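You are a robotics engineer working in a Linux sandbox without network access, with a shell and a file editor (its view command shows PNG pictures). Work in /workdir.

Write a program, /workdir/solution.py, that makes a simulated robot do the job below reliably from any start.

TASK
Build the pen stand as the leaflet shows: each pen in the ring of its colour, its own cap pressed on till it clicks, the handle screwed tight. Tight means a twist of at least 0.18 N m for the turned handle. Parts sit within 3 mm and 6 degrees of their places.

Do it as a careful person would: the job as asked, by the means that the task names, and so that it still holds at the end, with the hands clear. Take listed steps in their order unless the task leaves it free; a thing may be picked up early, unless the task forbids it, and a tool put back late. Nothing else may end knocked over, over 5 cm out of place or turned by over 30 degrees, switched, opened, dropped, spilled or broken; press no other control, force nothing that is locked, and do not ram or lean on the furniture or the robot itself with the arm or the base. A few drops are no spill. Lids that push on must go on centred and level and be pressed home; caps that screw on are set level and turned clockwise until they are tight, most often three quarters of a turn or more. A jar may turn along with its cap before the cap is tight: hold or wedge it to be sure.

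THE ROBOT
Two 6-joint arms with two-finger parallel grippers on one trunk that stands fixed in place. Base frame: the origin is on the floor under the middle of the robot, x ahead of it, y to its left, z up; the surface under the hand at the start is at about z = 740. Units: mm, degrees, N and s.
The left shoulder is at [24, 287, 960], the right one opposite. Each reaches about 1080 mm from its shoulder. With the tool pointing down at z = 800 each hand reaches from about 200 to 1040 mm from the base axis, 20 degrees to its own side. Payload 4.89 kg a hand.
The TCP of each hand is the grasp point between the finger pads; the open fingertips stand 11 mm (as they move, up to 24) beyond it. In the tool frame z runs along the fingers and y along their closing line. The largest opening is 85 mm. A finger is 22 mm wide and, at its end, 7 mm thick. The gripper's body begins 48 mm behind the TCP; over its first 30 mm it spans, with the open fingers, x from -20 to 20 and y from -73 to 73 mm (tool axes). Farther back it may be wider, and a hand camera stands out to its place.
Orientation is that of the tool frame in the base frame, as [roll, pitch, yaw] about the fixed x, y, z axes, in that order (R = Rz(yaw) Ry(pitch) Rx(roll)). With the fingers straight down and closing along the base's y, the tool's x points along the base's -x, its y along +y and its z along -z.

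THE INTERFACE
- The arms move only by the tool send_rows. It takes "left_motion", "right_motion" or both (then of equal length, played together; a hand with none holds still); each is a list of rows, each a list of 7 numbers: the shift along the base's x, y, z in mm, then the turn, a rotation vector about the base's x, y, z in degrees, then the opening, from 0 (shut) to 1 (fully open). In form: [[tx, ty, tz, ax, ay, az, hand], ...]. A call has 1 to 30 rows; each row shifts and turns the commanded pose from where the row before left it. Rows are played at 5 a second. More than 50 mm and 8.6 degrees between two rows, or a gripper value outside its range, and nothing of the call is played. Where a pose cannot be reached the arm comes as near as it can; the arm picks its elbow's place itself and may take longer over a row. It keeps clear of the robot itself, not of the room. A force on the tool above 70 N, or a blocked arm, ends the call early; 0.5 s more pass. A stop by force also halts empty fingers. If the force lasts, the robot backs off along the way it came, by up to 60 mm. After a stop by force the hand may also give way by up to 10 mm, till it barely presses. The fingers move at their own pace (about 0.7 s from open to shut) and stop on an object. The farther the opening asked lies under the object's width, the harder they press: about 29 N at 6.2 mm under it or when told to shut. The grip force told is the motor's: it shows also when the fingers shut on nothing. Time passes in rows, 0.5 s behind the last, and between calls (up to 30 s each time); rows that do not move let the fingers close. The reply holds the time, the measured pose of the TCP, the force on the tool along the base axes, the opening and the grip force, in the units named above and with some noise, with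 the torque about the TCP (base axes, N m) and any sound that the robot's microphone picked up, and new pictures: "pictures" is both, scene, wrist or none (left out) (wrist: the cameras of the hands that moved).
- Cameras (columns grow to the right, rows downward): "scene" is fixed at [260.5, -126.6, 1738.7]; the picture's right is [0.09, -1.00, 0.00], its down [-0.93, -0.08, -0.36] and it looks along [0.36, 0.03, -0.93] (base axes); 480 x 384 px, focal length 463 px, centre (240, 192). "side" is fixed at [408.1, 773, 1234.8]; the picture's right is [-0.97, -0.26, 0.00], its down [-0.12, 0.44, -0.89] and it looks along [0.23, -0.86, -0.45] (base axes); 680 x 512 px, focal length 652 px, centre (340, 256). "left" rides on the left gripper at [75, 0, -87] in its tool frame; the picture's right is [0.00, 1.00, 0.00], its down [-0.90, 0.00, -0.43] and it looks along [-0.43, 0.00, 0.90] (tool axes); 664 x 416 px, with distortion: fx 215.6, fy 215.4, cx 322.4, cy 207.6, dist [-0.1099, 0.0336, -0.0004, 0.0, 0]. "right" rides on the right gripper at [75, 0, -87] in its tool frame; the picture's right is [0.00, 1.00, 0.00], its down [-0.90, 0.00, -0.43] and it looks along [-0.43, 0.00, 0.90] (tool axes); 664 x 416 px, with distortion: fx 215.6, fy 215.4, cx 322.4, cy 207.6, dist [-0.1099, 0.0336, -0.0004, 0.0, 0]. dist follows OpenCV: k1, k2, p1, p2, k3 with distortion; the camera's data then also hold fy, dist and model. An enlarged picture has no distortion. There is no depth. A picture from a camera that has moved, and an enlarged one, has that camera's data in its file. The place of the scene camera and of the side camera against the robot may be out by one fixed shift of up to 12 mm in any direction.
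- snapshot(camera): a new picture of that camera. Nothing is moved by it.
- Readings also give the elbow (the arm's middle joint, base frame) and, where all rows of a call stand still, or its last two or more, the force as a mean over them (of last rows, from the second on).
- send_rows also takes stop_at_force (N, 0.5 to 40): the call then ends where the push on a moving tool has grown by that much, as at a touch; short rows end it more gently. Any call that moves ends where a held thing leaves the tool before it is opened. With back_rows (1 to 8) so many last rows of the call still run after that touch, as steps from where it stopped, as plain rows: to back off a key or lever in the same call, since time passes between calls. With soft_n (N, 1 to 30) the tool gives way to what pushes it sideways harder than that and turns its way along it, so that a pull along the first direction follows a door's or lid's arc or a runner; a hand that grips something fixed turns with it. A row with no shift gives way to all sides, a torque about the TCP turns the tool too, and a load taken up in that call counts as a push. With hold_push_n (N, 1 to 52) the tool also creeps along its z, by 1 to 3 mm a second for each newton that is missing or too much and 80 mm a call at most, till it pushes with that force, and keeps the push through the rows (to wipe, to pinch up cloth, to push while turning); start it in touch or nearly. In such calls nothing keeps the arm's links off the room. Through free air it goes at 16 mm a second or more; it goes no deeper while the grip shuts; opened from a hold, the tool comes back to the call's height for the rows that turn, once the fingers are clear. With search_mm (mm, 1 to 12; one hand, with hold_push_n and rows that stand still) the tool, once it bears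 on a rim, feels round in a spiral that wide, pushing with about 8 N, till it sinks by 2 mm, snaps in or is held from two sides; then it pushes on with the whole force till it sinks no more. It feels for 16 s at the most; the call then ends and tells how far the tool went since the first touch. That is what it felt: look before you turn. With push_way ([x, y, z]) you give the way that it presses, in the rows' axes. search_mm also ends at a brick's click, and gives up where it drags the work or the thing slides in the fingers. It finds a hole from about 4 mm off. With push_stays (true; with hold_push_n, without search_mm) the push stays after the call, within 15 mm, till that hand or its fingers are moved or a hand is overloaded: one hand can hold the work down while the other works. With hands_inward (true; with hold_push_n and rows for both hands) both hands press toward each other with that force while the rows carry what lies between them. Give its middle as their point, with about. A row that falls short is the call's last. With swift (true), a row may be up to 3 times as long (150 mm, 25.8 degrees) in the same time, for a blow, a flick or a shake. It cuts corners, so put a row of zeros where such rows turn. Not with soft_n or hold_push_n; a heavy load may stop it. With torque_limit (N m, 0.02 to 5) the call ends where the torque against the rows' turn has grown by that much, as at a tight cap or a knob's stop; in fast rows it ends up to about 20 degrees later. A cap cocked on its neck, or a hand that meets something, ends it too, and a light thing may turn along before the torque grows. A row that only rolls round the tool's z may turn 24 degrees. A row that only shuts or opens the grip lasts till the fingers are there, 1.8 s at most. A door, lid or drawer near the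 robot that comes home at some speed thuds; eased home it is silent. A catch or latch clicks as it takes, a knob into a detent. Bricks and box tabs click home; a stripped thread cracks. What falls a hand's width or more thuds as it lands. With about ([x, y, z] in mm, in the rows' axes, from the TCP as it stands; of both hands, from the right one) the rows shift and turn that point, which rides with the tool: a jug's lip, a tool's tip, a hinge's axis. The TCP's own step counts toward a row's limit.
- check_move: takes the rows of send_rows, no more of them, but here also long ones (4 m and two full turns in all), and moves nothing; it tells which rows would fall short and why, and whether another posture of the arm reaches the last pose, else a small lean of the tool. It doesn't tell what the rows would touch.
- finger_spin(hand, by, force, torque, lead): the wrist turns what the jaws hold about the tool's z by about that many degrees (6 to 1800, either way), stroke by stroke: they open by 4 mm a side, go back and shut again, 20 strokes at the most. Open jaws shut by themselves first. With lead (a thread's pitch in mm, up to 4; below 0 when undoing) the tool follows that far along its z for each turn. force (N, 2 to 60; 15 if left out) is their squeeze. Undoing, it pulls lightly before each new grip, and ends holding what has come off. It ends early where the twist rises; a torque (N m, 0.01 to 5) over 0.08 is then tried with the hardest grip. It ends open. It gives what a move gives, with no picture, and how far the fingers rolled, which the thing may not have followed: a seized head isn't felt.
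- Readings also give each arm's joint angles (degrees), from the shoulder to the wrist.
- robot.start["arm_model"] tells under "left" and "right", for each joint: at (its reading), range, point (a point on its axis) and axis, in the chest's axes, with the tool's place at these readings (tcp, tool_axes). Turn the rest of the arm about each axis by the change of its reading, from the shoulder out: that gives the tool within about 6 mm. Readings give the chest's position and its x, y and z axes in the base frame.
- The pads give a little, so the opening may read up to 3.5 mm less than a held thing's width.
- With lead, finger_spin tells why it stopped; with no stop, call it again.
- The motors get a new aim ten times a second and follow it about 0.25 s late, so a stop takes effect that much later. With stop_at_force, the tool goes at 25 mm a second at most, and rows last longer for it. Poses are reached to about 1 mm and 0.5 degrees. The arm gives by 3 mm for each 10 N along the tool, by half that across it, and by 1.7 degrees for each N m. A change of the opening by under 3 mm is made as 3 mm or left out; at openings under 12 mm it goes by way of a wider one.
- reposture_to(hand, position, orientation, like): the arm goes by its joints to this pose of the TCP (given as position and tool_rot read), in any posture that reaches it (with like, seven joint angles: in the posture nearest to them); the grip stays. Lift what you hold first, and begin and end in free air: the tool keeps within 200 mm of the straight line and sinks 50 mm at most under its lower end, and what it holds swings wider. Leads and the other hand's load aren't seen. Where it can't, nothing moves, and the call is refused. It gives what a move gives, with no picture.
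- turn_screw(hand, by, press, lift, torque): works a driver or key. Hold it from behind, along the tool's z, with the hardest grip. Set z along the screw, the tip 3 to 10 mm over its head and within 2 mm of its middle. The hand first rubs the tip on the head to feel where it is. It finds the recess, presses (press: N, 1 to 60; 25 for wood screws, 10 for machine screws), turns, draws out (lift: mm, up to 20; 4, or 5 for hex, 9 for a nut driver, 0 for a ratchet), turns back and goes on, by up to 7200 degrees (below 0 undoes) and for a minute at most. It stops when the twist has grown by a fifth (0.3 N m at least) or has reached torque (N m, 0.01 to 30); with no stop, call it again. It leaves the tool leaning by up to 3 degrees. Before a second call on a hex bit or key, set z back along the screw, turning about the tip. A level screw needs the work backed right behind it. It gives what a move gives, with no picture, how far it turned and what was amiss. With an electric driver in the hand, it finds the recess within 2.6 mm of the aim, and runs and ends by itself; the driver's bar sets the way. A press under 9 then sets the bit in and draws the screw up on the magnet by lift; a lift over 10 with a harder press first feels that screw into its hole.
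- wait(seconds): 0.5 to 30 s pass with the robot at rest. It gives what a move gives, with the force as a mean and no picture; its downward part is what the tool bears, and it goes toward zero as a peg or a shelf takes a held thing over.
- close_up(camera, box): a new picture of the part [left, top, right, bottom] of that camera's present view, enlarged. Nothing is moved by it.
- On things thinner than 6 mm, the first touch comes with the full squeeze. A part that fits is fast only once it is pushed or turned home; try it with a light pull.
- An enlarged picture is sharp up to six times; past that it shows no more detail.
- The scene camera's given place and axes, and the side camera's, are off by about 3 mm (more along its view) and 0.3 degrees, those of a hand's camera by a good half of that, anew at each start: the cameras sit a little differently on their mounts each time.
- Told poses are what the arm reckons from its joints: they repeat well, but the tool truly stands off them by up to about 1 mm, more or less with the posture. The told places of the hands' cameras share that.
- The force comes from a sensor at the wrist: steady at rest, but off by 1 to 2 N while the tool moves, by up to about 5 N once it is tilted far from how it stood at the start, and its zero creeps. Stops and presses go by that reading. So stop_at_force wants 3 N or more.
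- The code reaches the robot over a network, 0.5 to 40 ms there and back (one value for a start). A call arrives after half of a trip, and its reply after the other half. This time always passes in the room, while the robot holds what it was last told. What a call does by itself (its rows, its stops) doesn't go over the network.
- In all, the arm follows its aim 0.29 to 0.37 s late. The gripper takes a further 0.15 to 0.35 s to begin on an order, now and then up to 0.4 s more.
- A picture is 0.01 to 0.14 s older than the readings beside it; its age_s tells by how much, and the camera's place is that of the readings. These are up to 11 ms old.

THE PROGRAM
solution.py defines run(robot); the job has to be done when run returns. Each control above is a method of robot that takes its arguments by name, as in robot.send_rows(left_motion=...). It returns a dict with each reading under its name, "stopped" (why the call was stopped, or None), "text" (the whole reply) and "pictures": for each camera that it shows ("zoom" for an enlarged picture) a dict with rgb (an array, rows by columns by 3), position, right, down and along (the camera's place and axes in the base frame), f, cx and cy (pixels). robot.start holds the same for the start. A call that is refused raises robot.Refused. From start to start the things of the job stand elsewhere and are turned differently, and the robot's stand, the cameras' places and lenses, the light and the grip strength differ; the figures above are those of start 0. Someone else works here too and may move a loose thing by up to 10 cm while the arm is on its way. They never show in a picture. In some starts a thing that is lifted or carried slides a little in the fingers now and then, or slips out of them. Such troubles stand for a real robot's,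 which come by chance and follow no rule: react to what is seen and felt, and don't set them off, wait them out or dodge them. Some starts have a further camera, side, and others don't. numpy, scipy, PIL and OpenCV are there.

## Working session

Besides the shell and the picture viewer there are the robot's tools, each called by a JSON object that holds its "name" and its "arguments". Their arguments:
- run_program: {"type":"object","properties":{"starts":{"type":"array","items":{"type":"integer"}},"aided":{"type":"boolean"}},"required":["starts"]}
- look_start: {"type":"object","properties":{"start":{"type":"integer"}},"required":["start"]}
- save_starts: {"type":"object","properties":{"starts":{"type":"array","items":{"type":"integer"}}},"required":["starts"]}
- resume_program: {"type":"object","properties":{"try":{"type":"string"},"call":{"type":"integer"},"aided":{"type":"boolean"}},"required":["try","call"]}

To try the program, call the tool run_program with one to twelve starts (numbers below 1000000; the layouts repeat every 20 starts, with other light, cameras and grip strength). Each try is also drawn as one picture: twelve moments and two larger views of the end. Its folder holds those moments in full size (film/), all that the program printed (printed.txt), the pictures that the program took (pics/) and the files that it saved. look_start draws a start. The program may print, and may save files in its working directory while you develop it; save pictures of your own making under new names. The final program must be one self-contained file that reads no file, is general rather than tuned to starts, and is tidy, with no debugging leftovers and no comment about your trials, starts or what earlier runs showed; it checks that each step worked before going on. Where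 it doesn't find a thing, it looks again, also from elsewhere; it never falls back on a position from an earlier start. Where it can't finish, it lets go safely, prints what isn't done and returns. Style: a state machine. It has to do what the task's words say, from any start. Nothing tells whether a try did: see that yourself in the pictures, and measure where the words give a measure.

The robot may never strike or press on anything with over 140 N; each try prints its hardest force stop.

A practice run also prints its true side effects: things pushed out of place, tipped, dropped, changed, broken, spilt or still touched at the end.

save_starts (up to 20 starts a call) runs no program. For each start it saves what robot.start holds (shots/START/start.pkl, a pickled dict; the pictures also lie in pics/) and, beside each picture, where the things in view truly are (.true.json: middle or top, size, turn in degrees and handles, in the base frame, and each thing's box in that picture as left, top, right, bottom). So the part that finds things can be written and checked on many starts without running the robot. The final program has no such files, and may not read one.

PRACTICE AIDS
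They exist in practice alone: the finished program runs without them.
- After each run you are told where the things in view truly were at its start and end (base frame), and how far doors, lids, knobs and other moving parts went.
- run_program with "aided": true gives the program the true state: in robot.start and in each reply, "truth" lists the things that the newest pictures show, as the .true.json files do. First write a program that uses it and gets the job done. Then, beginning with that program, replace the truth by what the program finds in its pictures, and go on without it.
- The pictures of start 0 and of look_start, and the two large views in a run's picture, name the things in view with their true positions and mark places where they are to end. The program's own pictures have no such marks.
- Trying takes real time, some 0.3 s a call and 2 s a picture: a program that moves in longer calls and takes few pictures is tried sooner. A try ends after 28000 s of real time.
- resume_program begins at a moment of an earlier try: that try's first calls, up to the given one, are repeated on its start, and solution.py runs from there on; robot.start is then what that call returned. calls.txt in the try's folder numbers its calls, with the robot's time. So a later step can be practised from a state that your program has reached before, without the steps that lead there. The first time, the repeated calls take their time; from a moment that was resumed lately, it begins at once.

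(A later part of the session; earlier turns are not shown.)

```bash
cd /workdir; cat src/45_part.py src/28_hand.py
```

```text
# ------------------------------------------------------------------ the parts

class Shape:
    """A solid of revolution, made of convex pieces that are lists of (station, radius).

    Stations run from the middle of the part towards its foot, the end that goes down.
    Painted pieces show the part's colour; the others are white or clear.
    """

    def __init__(self, name, painted, plain, seat, entry, grip, hold, width):
        self.name = name
        self.painted = [np.array(piece, float) for piece in painted]
        self.pieces = self.painted + [np.array(piece, float) for piece in plain]
        self.seat = seat    # level of the middle in the finished stand
        self.entry = entry  # level of the first thing that the foot meets on its way there
        self.hold = hold    # station of the pads' middle in a grip from the side
        self.grip = grip    # station of the fingertips in a grip from the top
        self.width = width  # what the fingers span in that grip
        self.top = min(piece[0, 0] for piece in self.pieces)
        self.foot = max(piece[-1, 0] for piece in self.pieces)
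        self.skin = np.vstack([self.surface(piece) for piece in self.pieces])
        ends = np.array([piece[[0, -1], 0] for piece in self.painted if piece[:, 1].max() > 5])
        self.body = ends.min(), ends.max()

    @staticmethod
    def surface(piece, step=0.7):
        corners = np.vstack([[piece[0, 0], 0], piece, [piece[-1, 0], 0]])
        points = []
        for a, b in zip(corners, corners[1:]):
            for station, radius in np.linspace(a, b, int(length(b - a) / step) + 2):
                count = int(2 * np.pi * radius / step) + 1
                points.append(heading(np.arange(count) * 360 / count) * radius + UP * station)
        return np.vstack(points)

    def radius(self, station):
        """The radius of the painted body at a station."""
        return max(np.interp(station, *piece.T, left=0, right=0) for piece in self.painted)

    def spine(self):
        """Stations along the part, and how deep inside its painted outline each of them lies."""
        if self is PEN:  # a white label may cover the middle of its body
            return np.array([(NIB, 2.5), (NIB + 1, 2.5), (-40, 0), (-21, 6), (-12, 8), (-3, 7),
                             (56, 5), (73, 0)]).T
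        first, last = self.body
        stations = list(np.linspace(first + 5, last - 5, 7))
        depths = [min(self.radius(s), s - first, last - s) for s in stations]
        beyond = 1.5 * self.radius(0)
        return np.append(stations, [first - beyond, last + beyond]), np.append(depths, [0, 0])


SLEEVE = Shape("sleeve", [[(-20, 11.8), (20, 11.8)]], [],
               seat=19, entry=ROD_TOP, hold=11, grip=-2, width=23.5)
DISC = Shape("disc", [[(-8, 14), (8, 14)]], [[(8, 66), (13, 66)]],
             seat=52, entry=ROD_TOP, hold=0, grip=4, width=27.3)
PEN = Shape("pen", [[(-27, 8), (61, 8)], [(-61, 1.2), (-59.5, 2.2), (-55, 2.7)]],
            [[(-55, 3.4), (-41, 6.6), (-27, 6.6)]],
            seat=48, entry=DISC_TOP, hold=12, grip=-7, width=16)
CAP = Shape("cap", [[(-20.2, 7.7), (-19, 8.6), (20.2, 8.6)]], [],
            seat=95.5, entry=NIB_TOP, hold=11, grip=-2, width=17.5)
HANDLE = Shape("handle", [[(-55, 10), (-49, 14), (-31.5, 14), (-24.5, 8)],
                          [(-24.5, 7.9), (29, 7.9)], [(29, 7.9), (41, 11), (55, 11)]], [],
               seat=115, entry=ROD_TOP, hold=0, grip=-29, width=27.3)
NIB = -57.5    # station of the middle of a pen's nib
VOTES = 1.6    # in how many views a standing pen has to show
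HOLLOW = 0.26  # an end of a cap that is darker within by more than this is its mouth


class Part:
    """A part of the kit, with what is known of its pose."""

    def __init__(self, shape, colour="brown", centre=None, axis=None):
        self.shape, self.colour = shape, colour
        self.centre, self.axis = centre, axis
        self.mark = None  # for the disc: the direction of one of its holes
        self.held = False
        self.support = np.zeros((1, 2))
        self.misses = []  # places where close views did not show it
        self.bumps = []   # points of fingertips that met something on their way to it

    def __str__(self):
        return self.shape.name if self.colour == "brown" else f"{self.colour} {self.shape.name}"

    def at(self, centre, axis):
        other = copy.copy(self)
        other.centre, other.axis = np.array(centre, float), unit(axis)
        return other

    def moved(self, shift, rotation):
        """The part after a rotation about the origin and then a shift."""
        other = self.at(rotation @ self.centre + shift, rotation @ self.axis)
        other.mark = None if self.mark is None else rotation @ self.mark
        return other

    def take_pose(self, other):
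        self.centre, self.axis, self.mark = other.centre, other.axis, other.mark

    def reversed(self):
        """The part with its painted body in the same place, but the other way round."""
        return self.at(self.station(sum(self.shape.body)), -self.axis)

    def station(self, station):
        return self.centre + self.axis * station

    def credit(self, centres):
        """How far to trust a sign of the part at each place, after the misses there."""
        counts = sum(np.linalg.norm(centres - miss, axis=-1) < 20 for miss in self.misses)
        return 0.6 ** counts

    def standing(self):
        return self.axis[2] < -0.85

    def skin(self, every=1):
        return self.centre + self.shape.skin[::every] @ np.array([*across(self.axis), self.axis])

    def rims(self, piece, grow=0.0):
        spokes = heading(np.arange(0, 360, 10))[:, :2] @ np.array(across(self.axis))
        stations = piece[:, 0].copy()
        stations[[0, -1]] += [-grow, grow]
        points = self.axis * stations[:, None, None] + spokes * (piece[:, 1, None, None] + grow)
        return self.centre + points.reshape(-1, 3)

    def solid(self):
        """The pieces that cannot be seen through."""
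        return self.shape.painted if self.shape is DISC else self.shape.pieces

    def bounds(self, grow):
        return np.vstack([self.rims(piece, grow) for piece in self.solid()])

    def overlaps(self, view, points, grow, pieces=None):
        """Which of the points lie inside the part's outline in a view."""
        pixels = view.project(points)
        inside = np.zeros(pixels.shape[:-1], bool)
        for piece in self.solid() if pieces is None else pieces:
            hull = view.hull(self.rims(piece, grow))
            if len(hull) > 2:
                sides = np.roll(hull, -1, 0) - hull
                inward = np.column_stack([-sides[:, 1], sides[:, 0]])
                inside |= np.all(pixels @ inward.T >= np.sum(hull * inward, 1), axis=-1)
        return inside

    def hides(self, view, points, grow):
        """Which of the points lie behind the part in a view."""
        spine = self.station(np.linspace(self.shape.top, self.shape.foot, 13)[:, None]) - view.place
        rays = points - view.place
        nearest = spine[np.argmax(rays @ unit(spine).T, axis=-1)]
        behind = np.linalg.norm(rays, axis=-1) > np.linalg.norm(nearest, axis=-1) - 16
        return behind & self.overlaps(view, points, grow)

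    def outline(self, view, spacing=1.8):
        """Points of the part on its painted outline, and the outward normals in the picture."""
        points, normals = [], []
        for piece in self.shape.painted:
            rims = self.rims(piece)
            order = cv2.convexHull(np.float32(view.project(rims)), returnPoints=False)[:, 0]
            corners = rims[np.append(order, order[0])]
            sides = np.diff(view.project(corners), axis=0)
            run = np.append(0, np.cumsum(np.linalg.norm(sides, axis=1)))
            count = np.clip(run[-1] / view.scale(corners[0]) / spacing, 8, 200)
            marks = (np.arange(int(count)) + 0.5) * run[-1] / int(count)
            spots = np.column_stack([np.interp(marks, run, c) for c in corners.T])
            sides = sides[np.clip(np.searchsorted(run, marks) - 1, 0, len(sides) - 1)]
            free = ~self.overlaps(view, spots, 0.8, [p for p in self.solid() if p is not piece])
            points.append(spots[free])
            normals.append(unit(sides[free, ::-1] * [1, -1]))
        return np.vstack(points), np.vstack(normals)

    def edges(self, view, reach, covers):
        """Outline points, their normals, pixels per mm, and how far out the real edge lies."""
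        points, normals = self.outline(view)
        free = view.shows(view.project(points))
        stations = (points - self.centre) @ self.axis
        for end, station in ((-1, self.shape.painted[0][0, 0]), (1, self.shape.foot)):
            # An end face that is seen at a low angle mirrors the table, or lies in deep shade.
            facing = unit(view.place - self.station(station)) @ self.axis * end
            if 0 < facing < (0.75 if self.held else 0.5):
                free &= np.abs(stations - station) > 1.5
        if self.shape is PEN and self.standing() and not self.held:
            free &= stations < self.shape.foot - 30
        for cover in covers:
            blocks = cover.overlaps if cover.colour == self.colour else cover.hides
            free &= ~blocks(view, points, 1.0)
        points, normals, stations = points[free], normals[free], stations[free]
        scale = view.scale(points)
        pixel = 4 / view.scale(self.centre)
        span = int(np.clip(2.5 * pixel, 5, 14))
        offsets = np.arange(-4 * reach - span - 4, 4 * reach + span + 5) / 4
        rays = (normals * scale[:, None])[:, None] * offsets[:, None]
        rgb = sample(view.smooth, view.project(points)[:, None] + rays)
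        index, clean = steps_in(likeness(balanced_tones(rgb, view.eye.gains), self.colour), span)

        # Sheen pales the rim of a round part, so its true edge may lie beyond its colour.
        gap = int(np.clip(pixel, 1, 6))
        rgb = np.log(np.pad(rgb, ((0, 0), (gap, gap), (0, 0)), "edge") + 12)
        change = rgb[:, 2 * gap:] - rgb[:, :-2 * gap]
        change = np.linalg.norm(change - 0.5 * change.mean(-1, keepdims=True), axis=-1)
        beyond = np.arange(len(offsets)) - index[:, None]
        window = np.exp(-(beyond / np.where(beyond < 0, 3 + pixel, 10 + pixel)) ** 4)
        found = clean > 0.4
        if self.shape is PEN:
            # Where sheen or the label takes all colour from a side, any sharp edge nearby will do.
            side = (stations > PEN.painted[0][0, 0] + 1) & (stations < PEN.foot - 1)
            window[~found] = np.exp(-(offsets / reach) ** 2)
            found |= side & (np.max(change * window, axis=1) > 0.1)
        change *= window
        change = np.maximum(change - 0.8 * change.max(1, keepdims=True), 0) + 1e-9
        change *= np.abs(np.arange(len(offsets)) - np.argmax(change, 1)[:, None]) <= 2 * gap
        return points, normals, scale, np.where(found, change @ offsets / change.sum(1), np.nan)

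    def fitted(self, views, play=(10, 10, 10), tilt=(20, 20), axes=None, covers=()):
        """The part as the views show it, starting from its present pose.

        play and tilt tell how far it may have shifted along and turned about the axes
        given. The result's support tells for each view how many outline points met an
        edge, and of how many.
        """
        axes = np.eye(3) if axes is None else axes
        first = frame(self.axis, axes[:, 0] if abs(axes[:, 0] @ self.axis) < 0.8 else axes[:, 2])
        pivots = first[:, :2].T
        spread = np.concatenate([play, tilt, [0.25], np.repeat([v.doubt for v in views], 2)])
        state, part = np.zeros(len(spread)), self
        for reach in (7, 5, 3, 2, 2):
            slopes, misses, shares = [], [], []
            for number, view in enumerate(views):
                points, normals, scale, out = part.edges(view, reach, covers)
                moves = [np.tile(a, (len(points), 1)) for a in axes.T]
                moves += [np.cross(np.radians(p), points - part.centre) for p in pivots]
                block = np.zeros((len(points), len(state)))
                for column, move in enumerate(moves):
                    drift = view.project(points + move) - view.project(points)
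                    block[:, column] = np.sum(drift * normals, 1) / scale
                block[:, 5] = 1
                block[:, 6 + 2 * number:8 + 2 * number] = normals
                noise = 0.35 + 0.7 / scale
                miss = out - block[:, 5:] @ state[5:]
                shares.append((np.sum(np.abs(miss) < 1.5 * noise), len(miss)))
                limit = np.maximum(1.5 * noise, 0.6 * (reach - 2))
                weight = np.nan_to_num(1 / noise / np.sqrt(1 + (miss / limit) ** 4))
                slopes.append(block * weight[:, None])
                misses.append(np.nan_to_num(miss) * weight)
            state += np.linalg.lstsq(np.vstack([*slopes, np.diag(1 / spread)]),
                                     np.concatenate([*misses, -state / spread]), rcond=None)[0]
            part = self.at(self.centre + axes @ state[:3], turn(state[3:5] @ pivots) @ self.axis)
        part.support = np.array(shares)
        return part

    def quality(self):
        """The share of the outline that the views bear out."""
        met, sought = self.support.sum(0)
        return met / max(sought, 20 * len(self.support) ** 0.5)

    def hollowness(self, views, end):
        """How much darker an end face is within than at its rim, or None if no view shows it."""
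        ratios = []
        for view in views:
            if unit(view.place - self.station(end * self.shape.foot)) @ self.axis * end < 0.2:
                continue
            part = self.fitted([view], (0.5, 0.5, 0.5), (1, 1))
            face = part.station(end * self.shape.foot)
            near, side, _ = frame(part.axis, view.place - face).T

            def light(radius, bearings):
                spots = face + radius * heading(bearings)[:, :2] @ np.array([side, near])
                return np.log(np.median(sample(view.smooth, view.project(spots)), axis=0) + 8)

            if part.quality() > 0.5:
                within = light(4.0, np.arange(0, 360, 15))
                ratios.append(min(np.max(light(7.3, b + np.arange(-20, 21, 5)) - within)
                                  for b in (0, 180)))
        return float(np.mean(ratios)) if ratios else None

    def tip_sign(self, views):
        """How plainly the views show a pen's white cone and its nib: from -1 for no to 1."""
        signs = []
        for view in views:
            aside = unit(np.cross(self.axis, view.place - self.centre)) * [[0], [11], [-11]]
            pixels = view.project(self.station(np.arange(-42, -31, 2)[:, None, None]) + aside)
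            nib = view.project(self.station(NIB + np.arange(-3, 4)[:, None]))
            if view.shows(pixels).all():
                cone, *beside = np.median(sample(view.smooth, pixels), axis=0) + 8
                white = balanced_tones(cone, view.eye.gains)[1] < 0.09
                contrast = np.linalg.norm(np.log(cone / beside), axis=1).min()
                signs.append(2 * white * min(contrast / 0.3, 1) - 1)
            if view.shows(nib).all():
                signs.append(2 * sample(view.mask(self.colour), nib).max() - 1)
        return float(np.mean(signs)) if signs else -0.2

    def hole_mark(self, views):
        """The direction of one of the disc's holes, and how clear that answer is."""
        first, second, _ = frame(-self.axis, X).T
        phases = np.arange(100) * RING_STEP / 100
        plane = np.array([first, second])
        holes = heading(phases[:, None] + RING_STEP * np.arange(7))[..., :2] @ plane * RING_CIRCLE
        spokes = heading(np.arange(0, 360, 15))[:, :2] @ plane
        score = np.zeros(len(phases))
        for view in views:
            middles = self.station(10.5) + holes[:, :, None]
            within, around = (np.log(sample(view.smooth, view.project(middles + r * spokes)) + 12)
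                              for r in (7.0, 10.5))
            contrast = np.linalg.norm(np.median(around - within, axis=2), axis=-1)
            seen = view.shows(view.project(middles[:, :, 0]))
            score += np.sum(np.minimum(contrast, 0.12) * seen, axis=1)
        score -= np.median(score)
        offsets = wrap(phases - phases[np.argmax(score)], RING_STEP)
        weights = np.maximum(score - 0.5 * score.max(), 0) * (np.abs(offsets) < 8) + 1e-9
        phase = phases[np.argmax(score)] + np.average(offsets, weights=weights)
        rival = max(score[np.abs(offsets) > 10].max(), 0.02)
        return heading(phase)[:2] @ plane, float(score.max() / rival)

    def orient(self, views):
        """Finds a disc's holes, a cap's mouth or a pen's tip. Tells whether that is sure."""
        if self.shape is DISC:
            self.mark, clarity = self.hole_mark(views)
            return clarity > 4
        if self.shape is CAP:
            sign = sum(end * np.clip(hollow - HOLLOW, -0.2, 0.2) for end in (1, -1)
                       if (hollow := self.hollowness(views, end)) is not None)
            if sign < 0:
                self.axis = -self.axis
            return abs(sign) > 0.08
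        if self.shape is PEN and not self.standing():
            sign = self.tip_sign(views) - self.reversed().tip_sign(views)
            if sign < 0:
                self.take_pose(self.reversed())
            return abs(sign) > 0.5
        return True


def depth_map(view, colour, blanks):
    """The least and the most pixels from the edge of the colour's patches, negative outside.

    Where the view is blocked or blanked out, the map holds NaN.
    """
    known = view.without(blanks)
    mask = np.uint8(view.mask(colour) > 0.45) * known
    mask = cv2.morphologyEx(mask, cv2.MORPH_CLOSE, np.ones((3, 3), np.uint8))
    for contour in cv2.findContours(mask, cv2.RETR_EXTERNAL, cv2.CHAIN_APPROX_SIMPLE)[0]:
        if colour == "brown" and cv2.contourArea(contour) < 1500:
            cv2.drawContours(mask, [contour], 0, 1, -1)
    least, most, outside = (np.minimum(cv2.distanceTransform(image, cv2.DIST_L2, 5), 200)
                            for image in (mask, mask | (1 - known), 1 - mask))
    depth = np.dstack([least - outside, most - outside])
    depth[known == 0] = np.nan
    return depth


def likely_poses(part, views, blanks, relief, ways):
    """Rough poses at which the part would cover patches of its colour, the likeliest first.

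    Each comes with its match, from 0 to 1, and with the views that show it best.
    """
    maps = [depth_map(view, part.colour, blanks) for view in views]
    seeds, levels = [np.zeros((0, 3))], relief.heights.min() + np.arange(8, 98, 4)
    for view, depth in zip(views, maps):
        depth = np.nan_to_num(depth[..., 0])
        pixels = np.argwhere((depth > 1.5) & (depth >= cv2.dilate(depth, np.ones((3, 3))) - 0.6))
        pixels = pixels[np.unique(pixels // 3 @ [1000, 1], return_index=True)[1], ::-1]
        if len(pixels):
            points = view.on_level(pixels, levels[:, None, None])
            seeds.append(points[relief.spans(points) & (relief.gaps(points) > 3)
                                & (relief.gaps(points, 8.0) < part.shape.foot + 6)])
    seeds = np.vstack(seeds)
    seeds = seeds[np.unique(np.rint(seeds / 3) @ [1e6, 1e3, 1], return_index=True)[1]]

    def matches(middles, offsets, depths):
        """How well the points lie as deep in the colour as they should: by view, and in all."""
        fits, weights = [], []
        for view, depth in zip(views, maps):
            scale = view.scale(middles)
            least, most = np.moveaxis(sample(depth, view.project(middles + offsets)), -1, 0)
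            gap = np.maximum(0.7 * (least / scale - depths), (depths - most / scale) * (depths > 0))
            weight = np.minimum(scale, 1.0) * np.isfinite(gap)
            fit = (depths > 0) - np.clip(np.nan_to_num(gap) / 9, 0, 1)
            fits.append(np.sum(weight * fit, -1))
            weights.append(np.sum(weight * (depths > 0), -1))
        return np.array(fits), np.sum(fits, 0) / (np.sum(weights, 0) + 1.2 * np.sum(depths > 0))

    _, match = matches(seeds[:, None], 0, np.array([part.shape.radius(0)]))
    chosen = []
    while len(chosen) < 250 and len(match) and match.max() > 0.15:
        near = np.flatnonzero(np.linalg.norm(seeds - seeds[np.argmax(match)], axis=1) < 20)
        chosen += [i for i in near[np.argsort(-match[near])[:25]] if match[i] > 0.15]
        match[near] = 0
    if not chosen:
        return
    seeds = seeds[chosen]
    stations, depths = part.shape.spine()
    fits, match = matches(seeds[:, None, None], ways[:, None] * stations[:, None], depths)
    while match.max() > 0.2:
        seed, way = np.unravel_index(np.argmax(match), match.shape)
        order = np.argsort(-fits[:, seed, way])[:4]
        yield (match[seed, way], part.at(seeds[seed], ways[way]),
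               [views[i] for i in order if fits[i, seed, way] > 0.5])
        near = np.linalg.norm(seeds - seeds[seed], axis=1) < 14
        match[np.ix_(near, ways @ ways[way] > 0.7)] = 0


def nib_rays(view, colour, z):
    """Rays to the patches of a colour that would have the size of a nib at a level."""
    mask = np.uint8(view.mask(colour) > 0.5) * view.open
    _, _, stats, middles = cv2.connectedComponentsWithStats(mask)
    stats, middles = stats[1:], middles[1:]
    if not len(middles):
        return np.zeros((0, 3))
    areas = stats[:, cv2.CC_STAT_AREA] / view.scale(view.on_level(middles, z)) ** 2
    solid = sample(view.mask(colour), middles) > 0.6
    return view.rays(middles)[(areas > 5) & (areas < 70) & solid]


def find_nib(views, colour, near, reach):
    """The middle of a nib within reach of a point, if enough views agree on one."""
    rays = [nib_rays(view, colour, near[2]) for view in views]
    places = np.vstack([np.tile(view.place, (len(r), 1)) for view, r in zip(views, rays)])
    numbers, rays = np.repeat(np.arange(len(views)), [len(r) for r in rays]), np.vstack(rays)
    squares = np.eye(3) - rays[:, :, None] * rays[:, None]
    feet = np.einsum("nij,nj->ni", squares, places)
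    first, second = np.nonzero(np.triu((rays @ rays.T < 0.95) & (numbers[:, None] != numbers)))
    points = np.linalg.solve(squares[first] + squares[second],
                             (feet[first] + feet[second])[..., None])[..., 0]
    points = points[np.all(np.abs(points - near) < reach, axis=1)]
    misses = np.linalg.norm(np.einsum("nij,pj->pni", squares, points) - feet, axis=-1)
    if not len(points):
        return None
    met = misses[np.argmax(np.sum(np.maximum(1 - (misses / 2.5) ** 2, 0), axis=1))] < 2.5
    if len(set(numbers[met])) < (2 if len(views) < 5 else 3):
        return None
    return np.linalg.solve(squares[met].sum(0), feet[met].sum(0))


# ------------------------------------------------------------------ the gripper

def tip_reach(width):
    """How far the fingertips stand beyond the TCP at an opening."""
    return float(np.sqrt(57.5 ** 2 - (width / 2 - 5.7) ** 2) - 33)


def block(*ranges, step):
    lines = [np.linspace(low, high, int(np.ceil((high - low) / step)) + 1) for low, high in ranges]
    return np.array(list(itertools.product(*lines)), float)


@functools.lru_cache(maxsize=None)
def hand_pieces(width):
    """Points in the tool's axes: both fingers, both linkages and the palm, then all the rest."""
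    tip, inner = tip_reach(width), width / 2
    pad = block((-11, 11), (inner, inner + 7.5), (tip - 36, tip), step=3.8)
    holder = block((-7.5, 7.5), (inner + 11, inner + 14.3), (tip - 36, tip - 6.5), step=3.8)
    finger = np.vstack([pad, holder])
    link = []
    for z in np.arange(tip - 36, -92, -6):
        outer = np.interp(-z, [36 - tip, 48 - tip, 66, 88], [inner + 14.3, inner + 32, 70, 73])
        half = 14.5 if z > tip - 41 else 19.5
        link.append(block((-half, half), (min(inner, 70 + z), outer), (z, z), step=7))
    link = np.vstack(link)
    palm = block((-20, 20), (-30, 30), (-90, -50), step=14)
    rims = [radius * heading(np.arange(0, 360, 12)) + UP * z for radius, z in
            ((25, -92), (38, -96), (38, -120), (45, -150), (60, -180), (60, -230), (60, -280))]
    camera = block((-54, 100), (-16, 16), (-122, -88), step=11)
    mirror = [1, -1, 1]
    return finger, finger * mirror, link, link * mirror, palm, np.vstack([*rims, camera])


def hand_points(width):
    return np.vstack(hand_pieces(int(round(width))))


def fingertips(width):
    tip = block((-11, 11), (width / 2, width / 2 + 7.5), (tip_reach(width),) * 2, step=1)
    return np.vstack([tip, tip * [1, -1, 1]])
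```

```bash
cd /workdir; cat src/50_scene.py src/40_stand.py
```

```text
# ------------------------------------------------------------------ the work place

def placed(points, pose):
    """Points of a thing that stands at pose = (x, y, z, yaw). The pose may be an array of them."""
    pose = np.asarray(pose, float)[..., None, :]
    ahead = heading(pose[..., 3])
    points = np.asarray(points, float)
    return (pose[..., :3] + points[:, :1] * ahead + points[:, 1:2] * np.cross(UP, ahead)
            + points[:, 2:] * UP)


def corners(half_x, half_y, z=0.0):
    return np.array([(-half_x, -half_y, z), (half_x, -half_y, z),
                     (half_x, half_y, z), (-half_x, half_y, z)], float)


def sides_of(half_x, half_y):
    """The right, far, left and near side of a rectangle."""
    box = corners(half_x, half_y)
    return list(zip(box, np.roll(box, -1, 0), (-Y, X, Y, -X)))


def fit_sides(views, images, sides, guess, spans, coarse, thick=False):
    """Finds the pose at which images are brighter inside a thing's sides than outside.

    Each side is (start, end, outward) in the thing's own axes; that of a thick thing counts
    only where its face is not seen. Gives the pose and the contrast of each side.
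    """
    pose, spans = np.array(guess, float), np.array(spans, float)
    for step in coarse / 2.0 ** np.arange(int(np.log2(coarse / 0.7)) + 1):
        steps = np.array([step, step, 1.0, step / 5])
        counts = np.ceil(spans / steps)
        ranges = [np.arange(-n, n + 1) * s for n, s in zip(counts, steps)]
        poses = pose + np.array(list(itertools.product(*ranges)))
        contrasts = []
        for start, end, outward in sides:
            line, inset = np.linspace(start, end, 14)[1:-1], max(step, 1.5) * np.array(outward)
            inner, outer = placed(line - inset, poses), placed(line + inset, poses)
            total, count = 0.0, 4.0
            for view, image in zip(views, images):
                within, beyond = view.project(inner), view.project(outer)
                change = sample(image, within) - sample(image, beyond)
                seen = view.shows(within) & view.shows(beyond)
                if thick:
                    seen &= np.sum((view.place - outer) * unit(outer - inner), -1) < 25
                total, count = total + np.where(seen, change, 0).sum(1), count + seen.sum(1)
            contrasts.append(total / count)
        best = np.argmax(np.sum(np.sqrt(np.maximum(contrasts, 0)), axis=0))
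        pose, spans = poses[best], steps * 1.4 * (spans > 0)
    return pose, np.array(contrasts)[:, best]


class Relief:
    """The height of the highest thing over each cell of a grid."""

    def __init__(self, points, border, step, level):
        points = np.reshape(points, (-1, 3))[:, :2]
        self.low, self.step = points.min(0) - border, step
        size = np.ceil((points.max(0) + border - self.low) / step).astype(int) + 1
        self.heights = np.full(size, level, np.float32)
        self.grown = {}

    def cells(self, points):
        return np.rint((points[..., :2] - self.low) / self.step).astype(int)

    def spans(self, points):
        cells = self.cells(points)
        return np.all((cells >= 0) & (cells < self.heights.shape), axis=-1)

    def add_block(self, outline):
        mask = np.zeros(self.heights.shape, np.uint8)
        cv2.fillConvexPoly(mask, np.int32(self.cells(outline)[:, ::-1]), 1)
        np.maximum(self.heights, outline[0, 2], out=self.heights, where=mask > 0)

    def add_post(self, top, radius):
        self.add_block(top + radius * heading(np.arange(0, 360, 10)))

    def add_points(self, points):
        points = points[self.spans(points)]
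        np.maximum.at(self.heights, tuple(self.cells(points).T), np.float32(points[:, 2]))

    def add_leaflet(self, pose):
        x, y = np.indices(self.heights.shape) * self.step + (self.low - pose[:2])[:, None, None]
        ahead = heading(pose[3])
        behind, aside = x * ahead[0] + y * ahead[1] + 3, y * ahead[0] - x * ahead[1]
        rise = np.clip(behind / np.tan(np.radians(LEAFLET_LEAN)), 0, LEAFLET_HEIGHT)
        rise *= np.abs(aside) < LEAFLET_WIDTH / 2 + 4
        self.heights = np.maximum(self.heights, np.float32(pose[2] + rise))

    def gaps(self, points, margin=0.0):
        """How far points are above everything within the margin around them."""
        if margin not in self.grown:
            reach = margin / self.step
            disc = np.hypot(*np.mgrid[-int(reach):int(reach) + 1, -int(reach):int(reach) + 1])
            self.grown[margin] = cv2.dilate(self.heights, np.uint8(disc <= reach + 0.3))
        cells = np.clip(self.cells(points), 0, np.array(self.heights.shape) - 1)
        return points[..., 2] - self.grown[margin][cells[..., 0], cells[..., 1]]

    def clearance(self, points):
        """How much room there is about points whose lowest may keep just above the ground."""
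        room, rise = 0.0, 0.3 * (points[:, 2] - points[:, 2].min())
        for margin in (1.0, 2.0, 3.5, 5.5, 9.0):
            if np.any(self.gaps(points, margin) < 1.4 + np.minimum(rise, margin)):
                break
            room = margin
        return room


class Scene:
    """What is known of the table and of the base, the tray, the leaflet and the parts on it."""

    def __init__(self, base):
        self.base = base
        self.ring_names = []
        self.table = None
        self.tray = None
        self.leaflet = None
        self.steps = [[Part(SLEEVE)], [Part(DISC)], [Part(PEN, c) for c in COLOURS],
                      [Part(CAP, c) for c in COLOURS], [Part(HANDLE)]]
        self.parts = [part for step in self.steps for part in step]
        self.done = []
        self.seated = set()  # the parts that were let go on their seats

    def level(self, level):
        return self.base.centre[2] + level

    def home(self, part):
        """The part as it sits in the finished stand."""
        spot = self.base.centre
        if part.colour != "brown":
            spot = self.base.rings()[self.ring_names.index(part.colour)]
        return part.at(spot + UP * part.shape.seat, -UP)

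    def sits_at_home(self, part):
        """Whether a part is known to sit on its place, if perhaps not yet fast."""
        off = part.centre - self.home(part).centre
        return part.standing() and length(off[:2]) < 9 and -4 < off[2] < 6

    def others(self, *parts):
        """The parts that are known to stand or lie somewhere, but for these."""
        return [p for p in self.parts if p.centre is not None and not p.held and p not in parts]

    def loose(self):
        return [p for p in self.parts if p not in self.done]

    def due(self):
        """The loose parts of the leaflet's first step that is not finished."""
        steps = ([p for p in step if p not in self.done] for step in self.steps)
        return next(filter(None, steps), [])

    def build_in(self, part):
        part.take_pose(self.home(part))
        self.done.append(part)
        self.seated.add(part)

    def move_base(self, base):
        """Takes a new pose for the base and for what is built on it."""
        rotation = turn(UP * (base.phase - self.base.phase))
        for part in self.done:
            part.take_pose(part.moved(base.centre - rotation @ self.base.centre, rotation))
        self.base = base

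    def track_base(self, views, covers):
        """Measures the base anew, and ties the views to it. Tells whether any shows it."""
        fits = [(view, self.base.fitted([view], self.done + covers)) for view in views]
        fits = [(view, base) for view, base in fits if base is not None]
        if fits:
            self.move_base(fits[0][1])
        for view, base in fits:
            view.place = view.place + self.base.centre - base.centre
        return bool(fits)

    def stand_shows(self, views):
        """Whether colours show where the stand has them: on a cap, a pen or a ring."""
        count = 0
        for colour, ring in zip(self.ring_names, self.base.rings()):
            tops = [p for p in self.done if p.colour == colour]
            points = ring + 12.7 * heading(np.arange(0, 360, 45))
            if tops:
                points = tops[-1].station(np.arange(-15, 0, 3)[:, None])
            count += any(np.mean(sample(view.mask(colour), view.project(points))) > 0.4
                         for view in views)
        return count >= 2

    def seek_base(self, views):
        """Looks for the base anywhere; the colours give its turn. Tells whether it was moved."""
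        for view in views:
            score, centre, phase = spot_base(view, self.level(0))
            base = Base(centre, phase).fitted([view]) if score > RINGS_SCORE else None
            if base is None:
                continue
            names, _ = name_rings(base.ring_colours(view))
            steps = [(names.index(name) - n) % 7 for n, name in enumerate(self.ring_names)]
            base.phase += RING_STEP * steps[0]
            if len(set(steps)) == 1 and np.abs(base.rings() - self.base.rings()).max() > 4:
                self.move_base(base)
                return True
        return False

    def racks(self):
        return [placed(corners(depth, width, height) + [x, y, 0], self.tray)
                for x, y, depth, width, height in TRAY_RACKS]

    def relief(self, points, border, step, parts):
        """The relief around some points, with the fixed things and the given parts."""
        relief = Relief(points, border, step, self.level(TABLE_LEVEL))
        if self.tray is not None:
            for outline in [placed(corners(*TRAY_HALF), self.tray), *self.racks()]:
                relief.add_block(outline)
            for x, y, radius, height in TRAY_PEGS:
                relief.add_post(placed([(x, y, height)], self.tray)[0], radius)
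        if self.leaflet is not None:
            relief.add_leaflet(self.leaflet)
        relief.add_post(self.base.centre, BASE_RADIUS + 1)
        relief.add_post(self.base.centre + UP * ROD_TOP, 3.5)
        for part in parts:
            relief.add_points(part.skin())
        return relief

    def walls(self):
        """Walls may rise at the table's far edge and sides, or else just beyond the work place."""
        pose, (depth, width) = self.table, TABLE_HALF
        if pose is None:
            pose, (depth, width) = [*self.base.centre, 0], np.add(WORK_HALF, 40)
        ways = heading(pose[3] + np.array([0, 90, -90]))
        return list(zip(pose[:3] + ways * np.array([[depth], [width], [width]]), ways))

    def find_table(self, views):
        tints = [tint_of(view.smooth / view.eye.gains) for view in views]
        images = [np.clip((tint[..., 1] - tint[..., 0]) * 20, -0.5, 0.5) for tint in tints]
        guess = [*self.base.centre[:2], self.level(TABLE_LEVEL), 0]
        pose, contrasts = fit_sides(views, images, sides_of(*TABLE_HALF)[:3], guess,
                                    (140, 140, 0, 10), 20)
        self.table = pose if np.all(contrasts > 0.02) else None

    def find_tray(self, views):
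        images = [view.mask("wood") for view in views]
        guess = [*self.base.centre[:2], self.level(TRAY_LEVEL), 0]
        pose, contrasts = fit_sides(views, images, sides_of(*TRAY_HALF), guess,
                                    (140, 110, 0, 14), 14, True)
        self.tray = pose if np.sum(contrasts > 0.15) >= 3 else None

    def find_leaflet(self, views):
        left, right = np.array([(5, side * LEAFLET_WIDTH / 2, 10) for side in (1, -1)])
        rise = np.array([np.tan(np.radians(LEAFLET_LEAN)), 0, 1]) * 90
        sides = [(right, left, -X), (left, left + rise, Y), (right, right + rise, -Y)]
        images = [np.log(view.smooth[..., 2] + 10) for view in views]
        pose = [*self.base.centre[:2] + [260, 0], self.level(TABLE_LEVEL), 0]
        pose, _ = fit_sides(views, images, sides[:1], pose, (150, 0, 0, 14), 5)
        pose, contrasts = fit_sides(views, images, sides, pose, (5, 230, 0, 1), 5)
        self.leaflet = pose if contrasts[0] > 0.05 else None

    def lookalikes(self, part):
        """Outlines of known things that may show the same colour as a part."""
        things = [p.bounds(2.0) for p in self.others(part)
                  if part.colour in (p.colour, "brown") or p.shape is CAP]
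        if self.leaflet is not None:
            for y in np.linspace(-0.4, 0.4, 5) * LEAFLET_WIDTH:
                for low, high in ((0, 90), (90, 180), (180, LEAFLET_HEIGHT)):
                    strip = [(0.54 * z, y + dy, z) for z in (low, high) for dy in (-44, 44)]
                    things.append(placed(strip, self.leaflet))
        spokes = heading(np.arange(0, 360, 20))
        if part.colour != "brown":
            return things + [self.home(part).centre - UP * part.shape.seat + 19 * spokes]
        things += [ring + 13 * spokes for ring in self.base.rings()]
        if self.tray is not None:
            things += [np.vstack([rack, rack * [1, 1, 0] + UP * self.tray[2]])
                       for rack in self.racks()]
        return things

    def rests(self, part, there):
        """Whether a part that is there would have something under it."""
        skin = there.skin(5)
        gaps = self.relief(there.centre, 90, 2.0, self.others(part)).gaps(skin, 4.0)
        return gaps.min() < 8 and skin[:, 2].min() > self.level(TABLE_LEVEL) - 12

    def covers(self, part, there):
        """The things that may hide a part that is there, or be mistaken for its edge."""
        return [p for p in self.others(part) if length(p.centre - there.centre) < 170
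                and (p.standing() or p.colour == part.colour)]

    def seek(self, part, views):
        """Looks for the part's outline, turned any way. Tells whether it was found."""
        level = heading(np.arange(0, 360, 10))
        flat, steep = (unit([way + UP * rise for way in level for rise in rises])
                       for rises in ((0, 0.35, -0.35), (0.8, -0.8, 2, -2, -5)))
        groups = [[-UP]] if part.shape is DISC else [[-UP, UP, *flat], steep]
        tilt = (1, 1) if part.shape is DISC else (10, 10)
        relief = self.relief(self.base.centre + corners(*WORK_HALF), 0, 4.0,
                             [p for p in self.done if p.shape is DISC])
        best, score = None, 0.13
        for ways in groups:
            guesses = likely_poses(part, views, self.lookalikes(part), relief, np.array(ways))
            for match, guess, showing in itertools.islice(guesses, 6):
                if match < score:
                    break
                if len(showing) > 1:
                    found = guess.fitted(showing, tilt=tilt, covers=self.covers(part, guess))
                    match *= found.quality() * part.credit(found.centre)
                    if part.shape is PEN:
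                        found.orient(showing)
                        match *= 0.75 + found.tip_sign(showing) / 4
                    if part.shape is DISC:
                        match *= min(0.5 + found.hole_mark(showing)[1] / 10, 1)
                    if match > score and self.rests(part, found):
                        best, score = found, match
            if score > 0.35:
                break
        if best is not None:
            part.take_pose(best)
        return best is not None

    @staticmethod
    def votes(pen, centres, views, blanks=()):
        """In about how many views a pen's colour shows over each place where it might stand."""
        points = centres[:, None] - UP * np.array([NIB, NIB + 1, -24, -16, -6])[:, None]
        shares = [sample(view.mask(pen.colour) * view.without(blanks), view.project(points))
                  for view in views]
        return np.sqrt(np.mean(shares, axis=-1)).sum(0) * pen.credit(centres)

    def find_in_racks(self, pens, views):
        """Tells by the colours over the racks' sockets which pen stands in which."""
        centres = placed([(x, y, PEN.foot) for x, y in TRAY_SOCKETS], self.tray)
        votes = np.reshape([self.votes(pen, centres, views) for pen in pens], (-1, len(centres)))
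        for row, column in zip(*linear_sum_assignment(np.maximum(votes, VOTES), maximize=True)):
            if votes[row, column] > VOTES:
                pens[row].centre, pens[row].axis = centres[column], -UP

    def stand_under(self, pen, nib):
        """Puts a standing pen under its nib. In the stand it may lean, through a disc's hole."""
        ways = unit(self.base.rings() + UP * DISC_TOP - nib)
        pen.axis = ways[np.argmin(ways[:, 2])] if ways[:, 2].min() < -0.92 else -UP
        pen.centre = nib - pen.axis * NIB

    def find_in_stand(self, pen, views):
        """Looks for a pen's nib over the stand. Tells whether it was found."""
        nib = find_nib(views, pen.colour, self.base.centre + UP * NIB_TOP, (78, 78, 13))
        if nib is None or pen.credit(nib + UP * NIB) < 0.5:
            return False
        self.stand_under(pen, nib)
        return True

    def find_standing(self, pen, views):
        """Looks for a pen that stands on its foot anywhere, in the stand too."""
        low, high = (self.base.centre[:2] + side * np.array(WORK_HALF) for side in (-1, 1))
        feet = level_grid(low, high, 4.0, 0.0).reshape(-1, 3)
        relief = self.relief(feet, 0, 4.0, [p for p in self.done if p.shape is DISC])
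        feet[:, 2] = -relief.gaps(feet)
        feet = np.vstack([feet[feet[:, 2] < self.level(DISC_TOP + 3)],
                          self.base.rings(), self.base.rings() + UP * (PEN.seat - PEN.foot)])
        votes = self.votes(pen, feet + UP * PEN.foot, views, self.lookalikes(pen))
        if votes.max() > VOTES:
            pen.centre, pen.axis = feet[np.argmax(votes)] + UP * PEN.foot, -UP
        return votes.max() > VOTES

    def find(self, part, views):
        """Looks for the part anywhere in the views. Tells whether it was found."""
        ways = [self.seek]
        if part.shape is PEN:
            ways = [self.find_in_stand, self.seek, self.find_standing]
        return any(way(part, views) for way in ways)

    def update(self, views):
        """Finds all that is not yet built in, from the start. Gives the parts that it missed."""
        if self.table is None:
            self.find_table(views)
        if self.tray is None:
            self.find_tray(views)
        if self.leaflet is None:
            self.find_leaflet(views)
        for part in self.loose():
            part.centre = None
        if self.tray is not None:
            self.find_in_racks([p for p in self.loose() if p.shape is PEN], views)
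        for part in self.due():
            if part.shape is CAP and self.in_place(part, views, 0.55):
                part.take_pose(self.home(part))
        for shape in (CAP, PEN, HANDLE, DISC, SLEEVE):
            for part in self.loose():
                if part.shape is shape and part.centre is None:
                    self.find(part, views)
        missed = [part for part in self.parts if part.centre is None]
        for part in self.seated.intersection(missed):
            part.take_pose(self.home(part))
        return missed

    def settled(self, part):
        """The part as it would rest on the ground, if it all but lies or stands flat on it."""
        ground = part.centre[2] - self.relief(part.centre, 10, 1.0, []).gaps(part.centre, 2.0)
        if abs(part.axis[2]) > (0.998 if part.shape is DISC else 0.99):
            height, axis = part.shape.foot, part.axis * UP
        elif abs(part.axis[2]) < 0.16:
            radii = [piece[:, 1].max() for piece in part.shape.painted if piece[:, 1].max() > 5]
            height, axis = (radii[0] + radii[-1]) / 2, part.axis * [1, 1, 0]
        else:
            return None
        if abs(part.centre[2] - ground - height) > 4:
            return None
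        return part.at([*part.centre[:2], ground + height], axis)

    def refit(self, part, views):
        """Corrects the pose of a loose part by close views. Tells whether they show it."""
        if part.shape is PEN and part.standing():
            for reach in (16, 28):
                nib = find_nib(views, part.colour, part.station(NIB), (reach, reach, 16))
                if nib is not None:
                    self.stand_under(part, nib)
                    return True
            return False
        if part.shape is PEN:
            part.orient(views)
        covers = self.covers(part, part)
        guesses = [part, part.reversed()] if part.shape is HANDLE else [part]
        found = max((guess.fitted(views, tilt=(15, 15), covers=covers) for guess in guesses),
                    key=Part.quality)
        if found.quality() < 0.5:
            return False
        flat = self.settled(found)
        if flat is not None:
            found = flat.fitted(views, (5, 5, 0.01), (0.01, 0.01 if flat.axis[2] else 10),
                                covers=covers)
        part.take_pose(found)
        return True

    def study(self, part, views):
        """Measures a part and its neighbours in close views. Tells whether they show the part."""
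        if not (self.refit(part, views) or self.find(part, views) and self.refit(part, views)):
            return False
        for other in self.others(part, *self.done):
            if sum(view.shows(view.project(other.bounds(0))).all() for view in views) > 1:
                self.refit(other, views)
        return True

    def shift_of(self, part, view):
        """How far a last view shows a part to be off its known place; None if it is gone."""
        if part.shape is PEN and part.standing():
            nib = part.station(NIB)
            rays = nib_rays(view, part.colour, nib[2])
            shifts = view.place + rays * (nib[2] - view.place[2]) / rays[:, 2:] - nib
            shift = min(shifts, key=length, default=None)
        else:
            covers = [p for p in self.covers(part, part) if str(p) != str(part)]
            found = part.fitted([view], (1.5, 1.5, 0.01), (1, 1), covers=covers)
            shift = found.centre - part.centre if found.quality() > 0.4 else None
        return shift if shift is not None and length(shift) < 4 else None

    def in_place(self, part, views, quality=0.4):
        """Whether the views show a part at its place in the stand."""
        home = self.home(part)
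        if part.shape is PEN:
            return find_nib(views, part.colour, home.station(NIB), (6, 6, 4)) is not None
        covers = [p for p in self.done if p is not part and p.shape is not SLEEVE]
        found = home.fitted(views, (6, 6, 6), (1, 1), covers=covers)
        off = found.centre - home.centre
        return found.quality() > quality and length(off[:2]) < 9 and abs(off[2]) < 3.5


# ------------------------------------------------------------------ the base

RINGS_SCORE = 0.55  # from this score on, spot_base has found the base


def level_grid(low, high, step, z):
    xs, ys = np.arange(low[0], high[0], step), np.arange(low[1], high[1], step)
    return np.stack(np.meshgrid(xs, ys, [z], indexing="ij"), -1)[:, :, 0]


def spot_base(view, z):
    """Seeks seven coloured rings on a circle. Gives the score, the middle and a ring's bearing."""
    step = 2.0
    grid = level_grid((250, -500), (1000, 500), step, z)
    pixels = view.project(grid)
    tint = tint_of(sample(view.rgb, pixels) + 6.0)
    radius = np.hypot(*np.mgrid[-12:13, -12:13]) * step
    ring = np.float32((radius > 9.5) & (radius < 15.5))
    around = np.float32((radius > 18.5) & (radius < 22.5))
    contrast = np.linalg.norm(cv2.filter2D(tint, -1, ring / ring.sum() - around / around.sum()),
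                              axis=-1)
    contrast = np.sqrt(np.minimum(contrast, 0.2) / 0.2) * view.shows(pixels)
    best = (0.0, grid[0, 0], 0.0)
    for phase in np.arange(0, RING_STEP, 2.0):
        shifts = np.rint(heading(phase + RING_STEP * np.arange(7)) * RING_CIRCLE / step)
        score = sum(np.roll(contrast, (-int(i), -int(j)), (0, 1)) for i, j, _ in shifts) / 7
        index = np.unravel_index(np.argmax(score), score.shape)
        if score[index] > best[0]:
            best = (float(score[index]), grid[index], float(phase))
    return best


def steps_in(profiles, span):
    """Where each row falls from 1 to 0, in samples, and how cleanly it does so."""
    total = np.pad(np.cumsum(profiles, 1), ((0, 0), (1, 0)))
    inside = total[:, span:-span] - total[:, :-2 * span]
    outside = total[:, 2 * span:] - total[:, span:-span]
    best, rows = np.argmax(inside - outside, 1), np.arange(len(profiles))
    inside, outside = inside[rows, best], outside[rows, best]
    return best + inside + outside - 0.5, (inside - outside) / span


class Base:
    """The pose of the base: the middle of its top face, and the bearing of ring 0."""

    def __init__(self, centre, phase):
        self.centre = np.array(centre, float)
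        self.phase = float(phase)

    def rings(self):
        return self.centre + RING_CIRCLE * heading(self.phase + RING_STEP * np.arange(7))

    def corners(self):
        return self.centre + BASE_RADIUS * heading(np.arange(0, 360, 30))

    def ring_colours(self, view):
        spokes = heading(np.arange(0, 360, 10))
        pixels = view.project(self.rings()[:, None] + 12.7 * spokes)
        return np.median(sample(view.rgb, pixels), axis=1)

    def ring_edges(self, view, covers=()):
        """Points on the rings' rims, as ring numbers and rays in the camera's axes."""
        spokes, radii = heading(np.arange(0, 360, 8)), np.arange(10.0, 24.1, 0.25)
        numbers, edges = [], []
        for number, middle in enumerate(self.rings()):
            points = middle + spokes[:, None] * radii[:, None]
            pixels = view.project(points)
            free = view.shows(pixels).all(1)
            for part in covers:
                free &= ~part.hides(view, points[:, 8::16], 1.5).any(1)
            if free.sum() < 6:
                continue
            tint = tint_of(sample(view.rgb, pixels[free]))
            ring, wood = np.median(tint[:, 10:18], (0, 1)), np.median(tint[:, 40:46], (0, 1))
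            if length(ring - wood) < 0.035:
                continue
            share = np.clip((tint - wood) @ (ring - wood) / length(ring - wood) ** 2, 0, 1)
            index, clean = steps_in(share, 6)
            found = middle + spokes[free] * (radii[0] + 0.25 * index)[:, None]
            edges.extend(found[clean > 0.55])
            numbers.extend([number] * int(np.sum(clean > 0.55)))
        rays = (np.reshape(edges, (-1, 3)) - view.place) @ view.axes
        return np.array(numbers, int), unit(rays)

    def fitted(self, views, covers=(), calibrate=False):
        """The base as these views show it, or None. Calibrating also corrects their camera."""
        base, eye = self, views[0].eye
        for _ in range(3):
            edges = [base.ring_edges(view, covers) for view in views]

            def misses(p):
                if calibrate:
                    eye.mount = p[5:].copy()
                rings, result = Base(p[:3], p[3]).rings(), []
                for view, (numbers, rays) in zip(views, edges):
                    view.correct()
                    rays = rays @ view.axes.T
                    points = view.place + rays * ((p[2] - view.place[2]) / rays[:, 2:])
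                    result.append(np.linalg.norm(points - rings[numbers], axis=1) - p[4])
                return np.concatenate(result)

            def costs(p):
                expected = [(p[2] - self.centre[2]) * (0.3 if calibrate else 30),
                            (p[4] - RING_RADIUS) * 10]
                mount = p[5:] * np.repeat([1.0, 12.0], 3) if calibrate else []
                return np.concatenate([np.tanh(misses(p) / 3) * 3, expected, mount])

            if len({n for numbers, _ in edges for n in numbers}) < 4:
                return None
            guess = np.concatenate([base.centre, [base.phase, RING_RADIUS],
                                    eye.mount if calibrate else []])
            weights = robust_weights(misses(guess), 0.4, len(costs(guess)))
            best = least_squares(lambda p: costs(p) * weights, guess, method="lm").x
            good = np.abs(misses(best)) < 0.8
            base = Base(best[:3], best[3])
        return base if good.sum() > 50 and good.mean() > 0.7 else None


def robust_weights(misses, least, count):
    """Weights that mute stray misses, padded with ones up to count."""
    limit = max(least, 2.5 * float(np.median(np.abs(misses))))
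    return np.pad(1 / np.sqrt(1 + (misses / limit) ** 4), (0, count - len(misses)),
                  constant_values=1.0)
```

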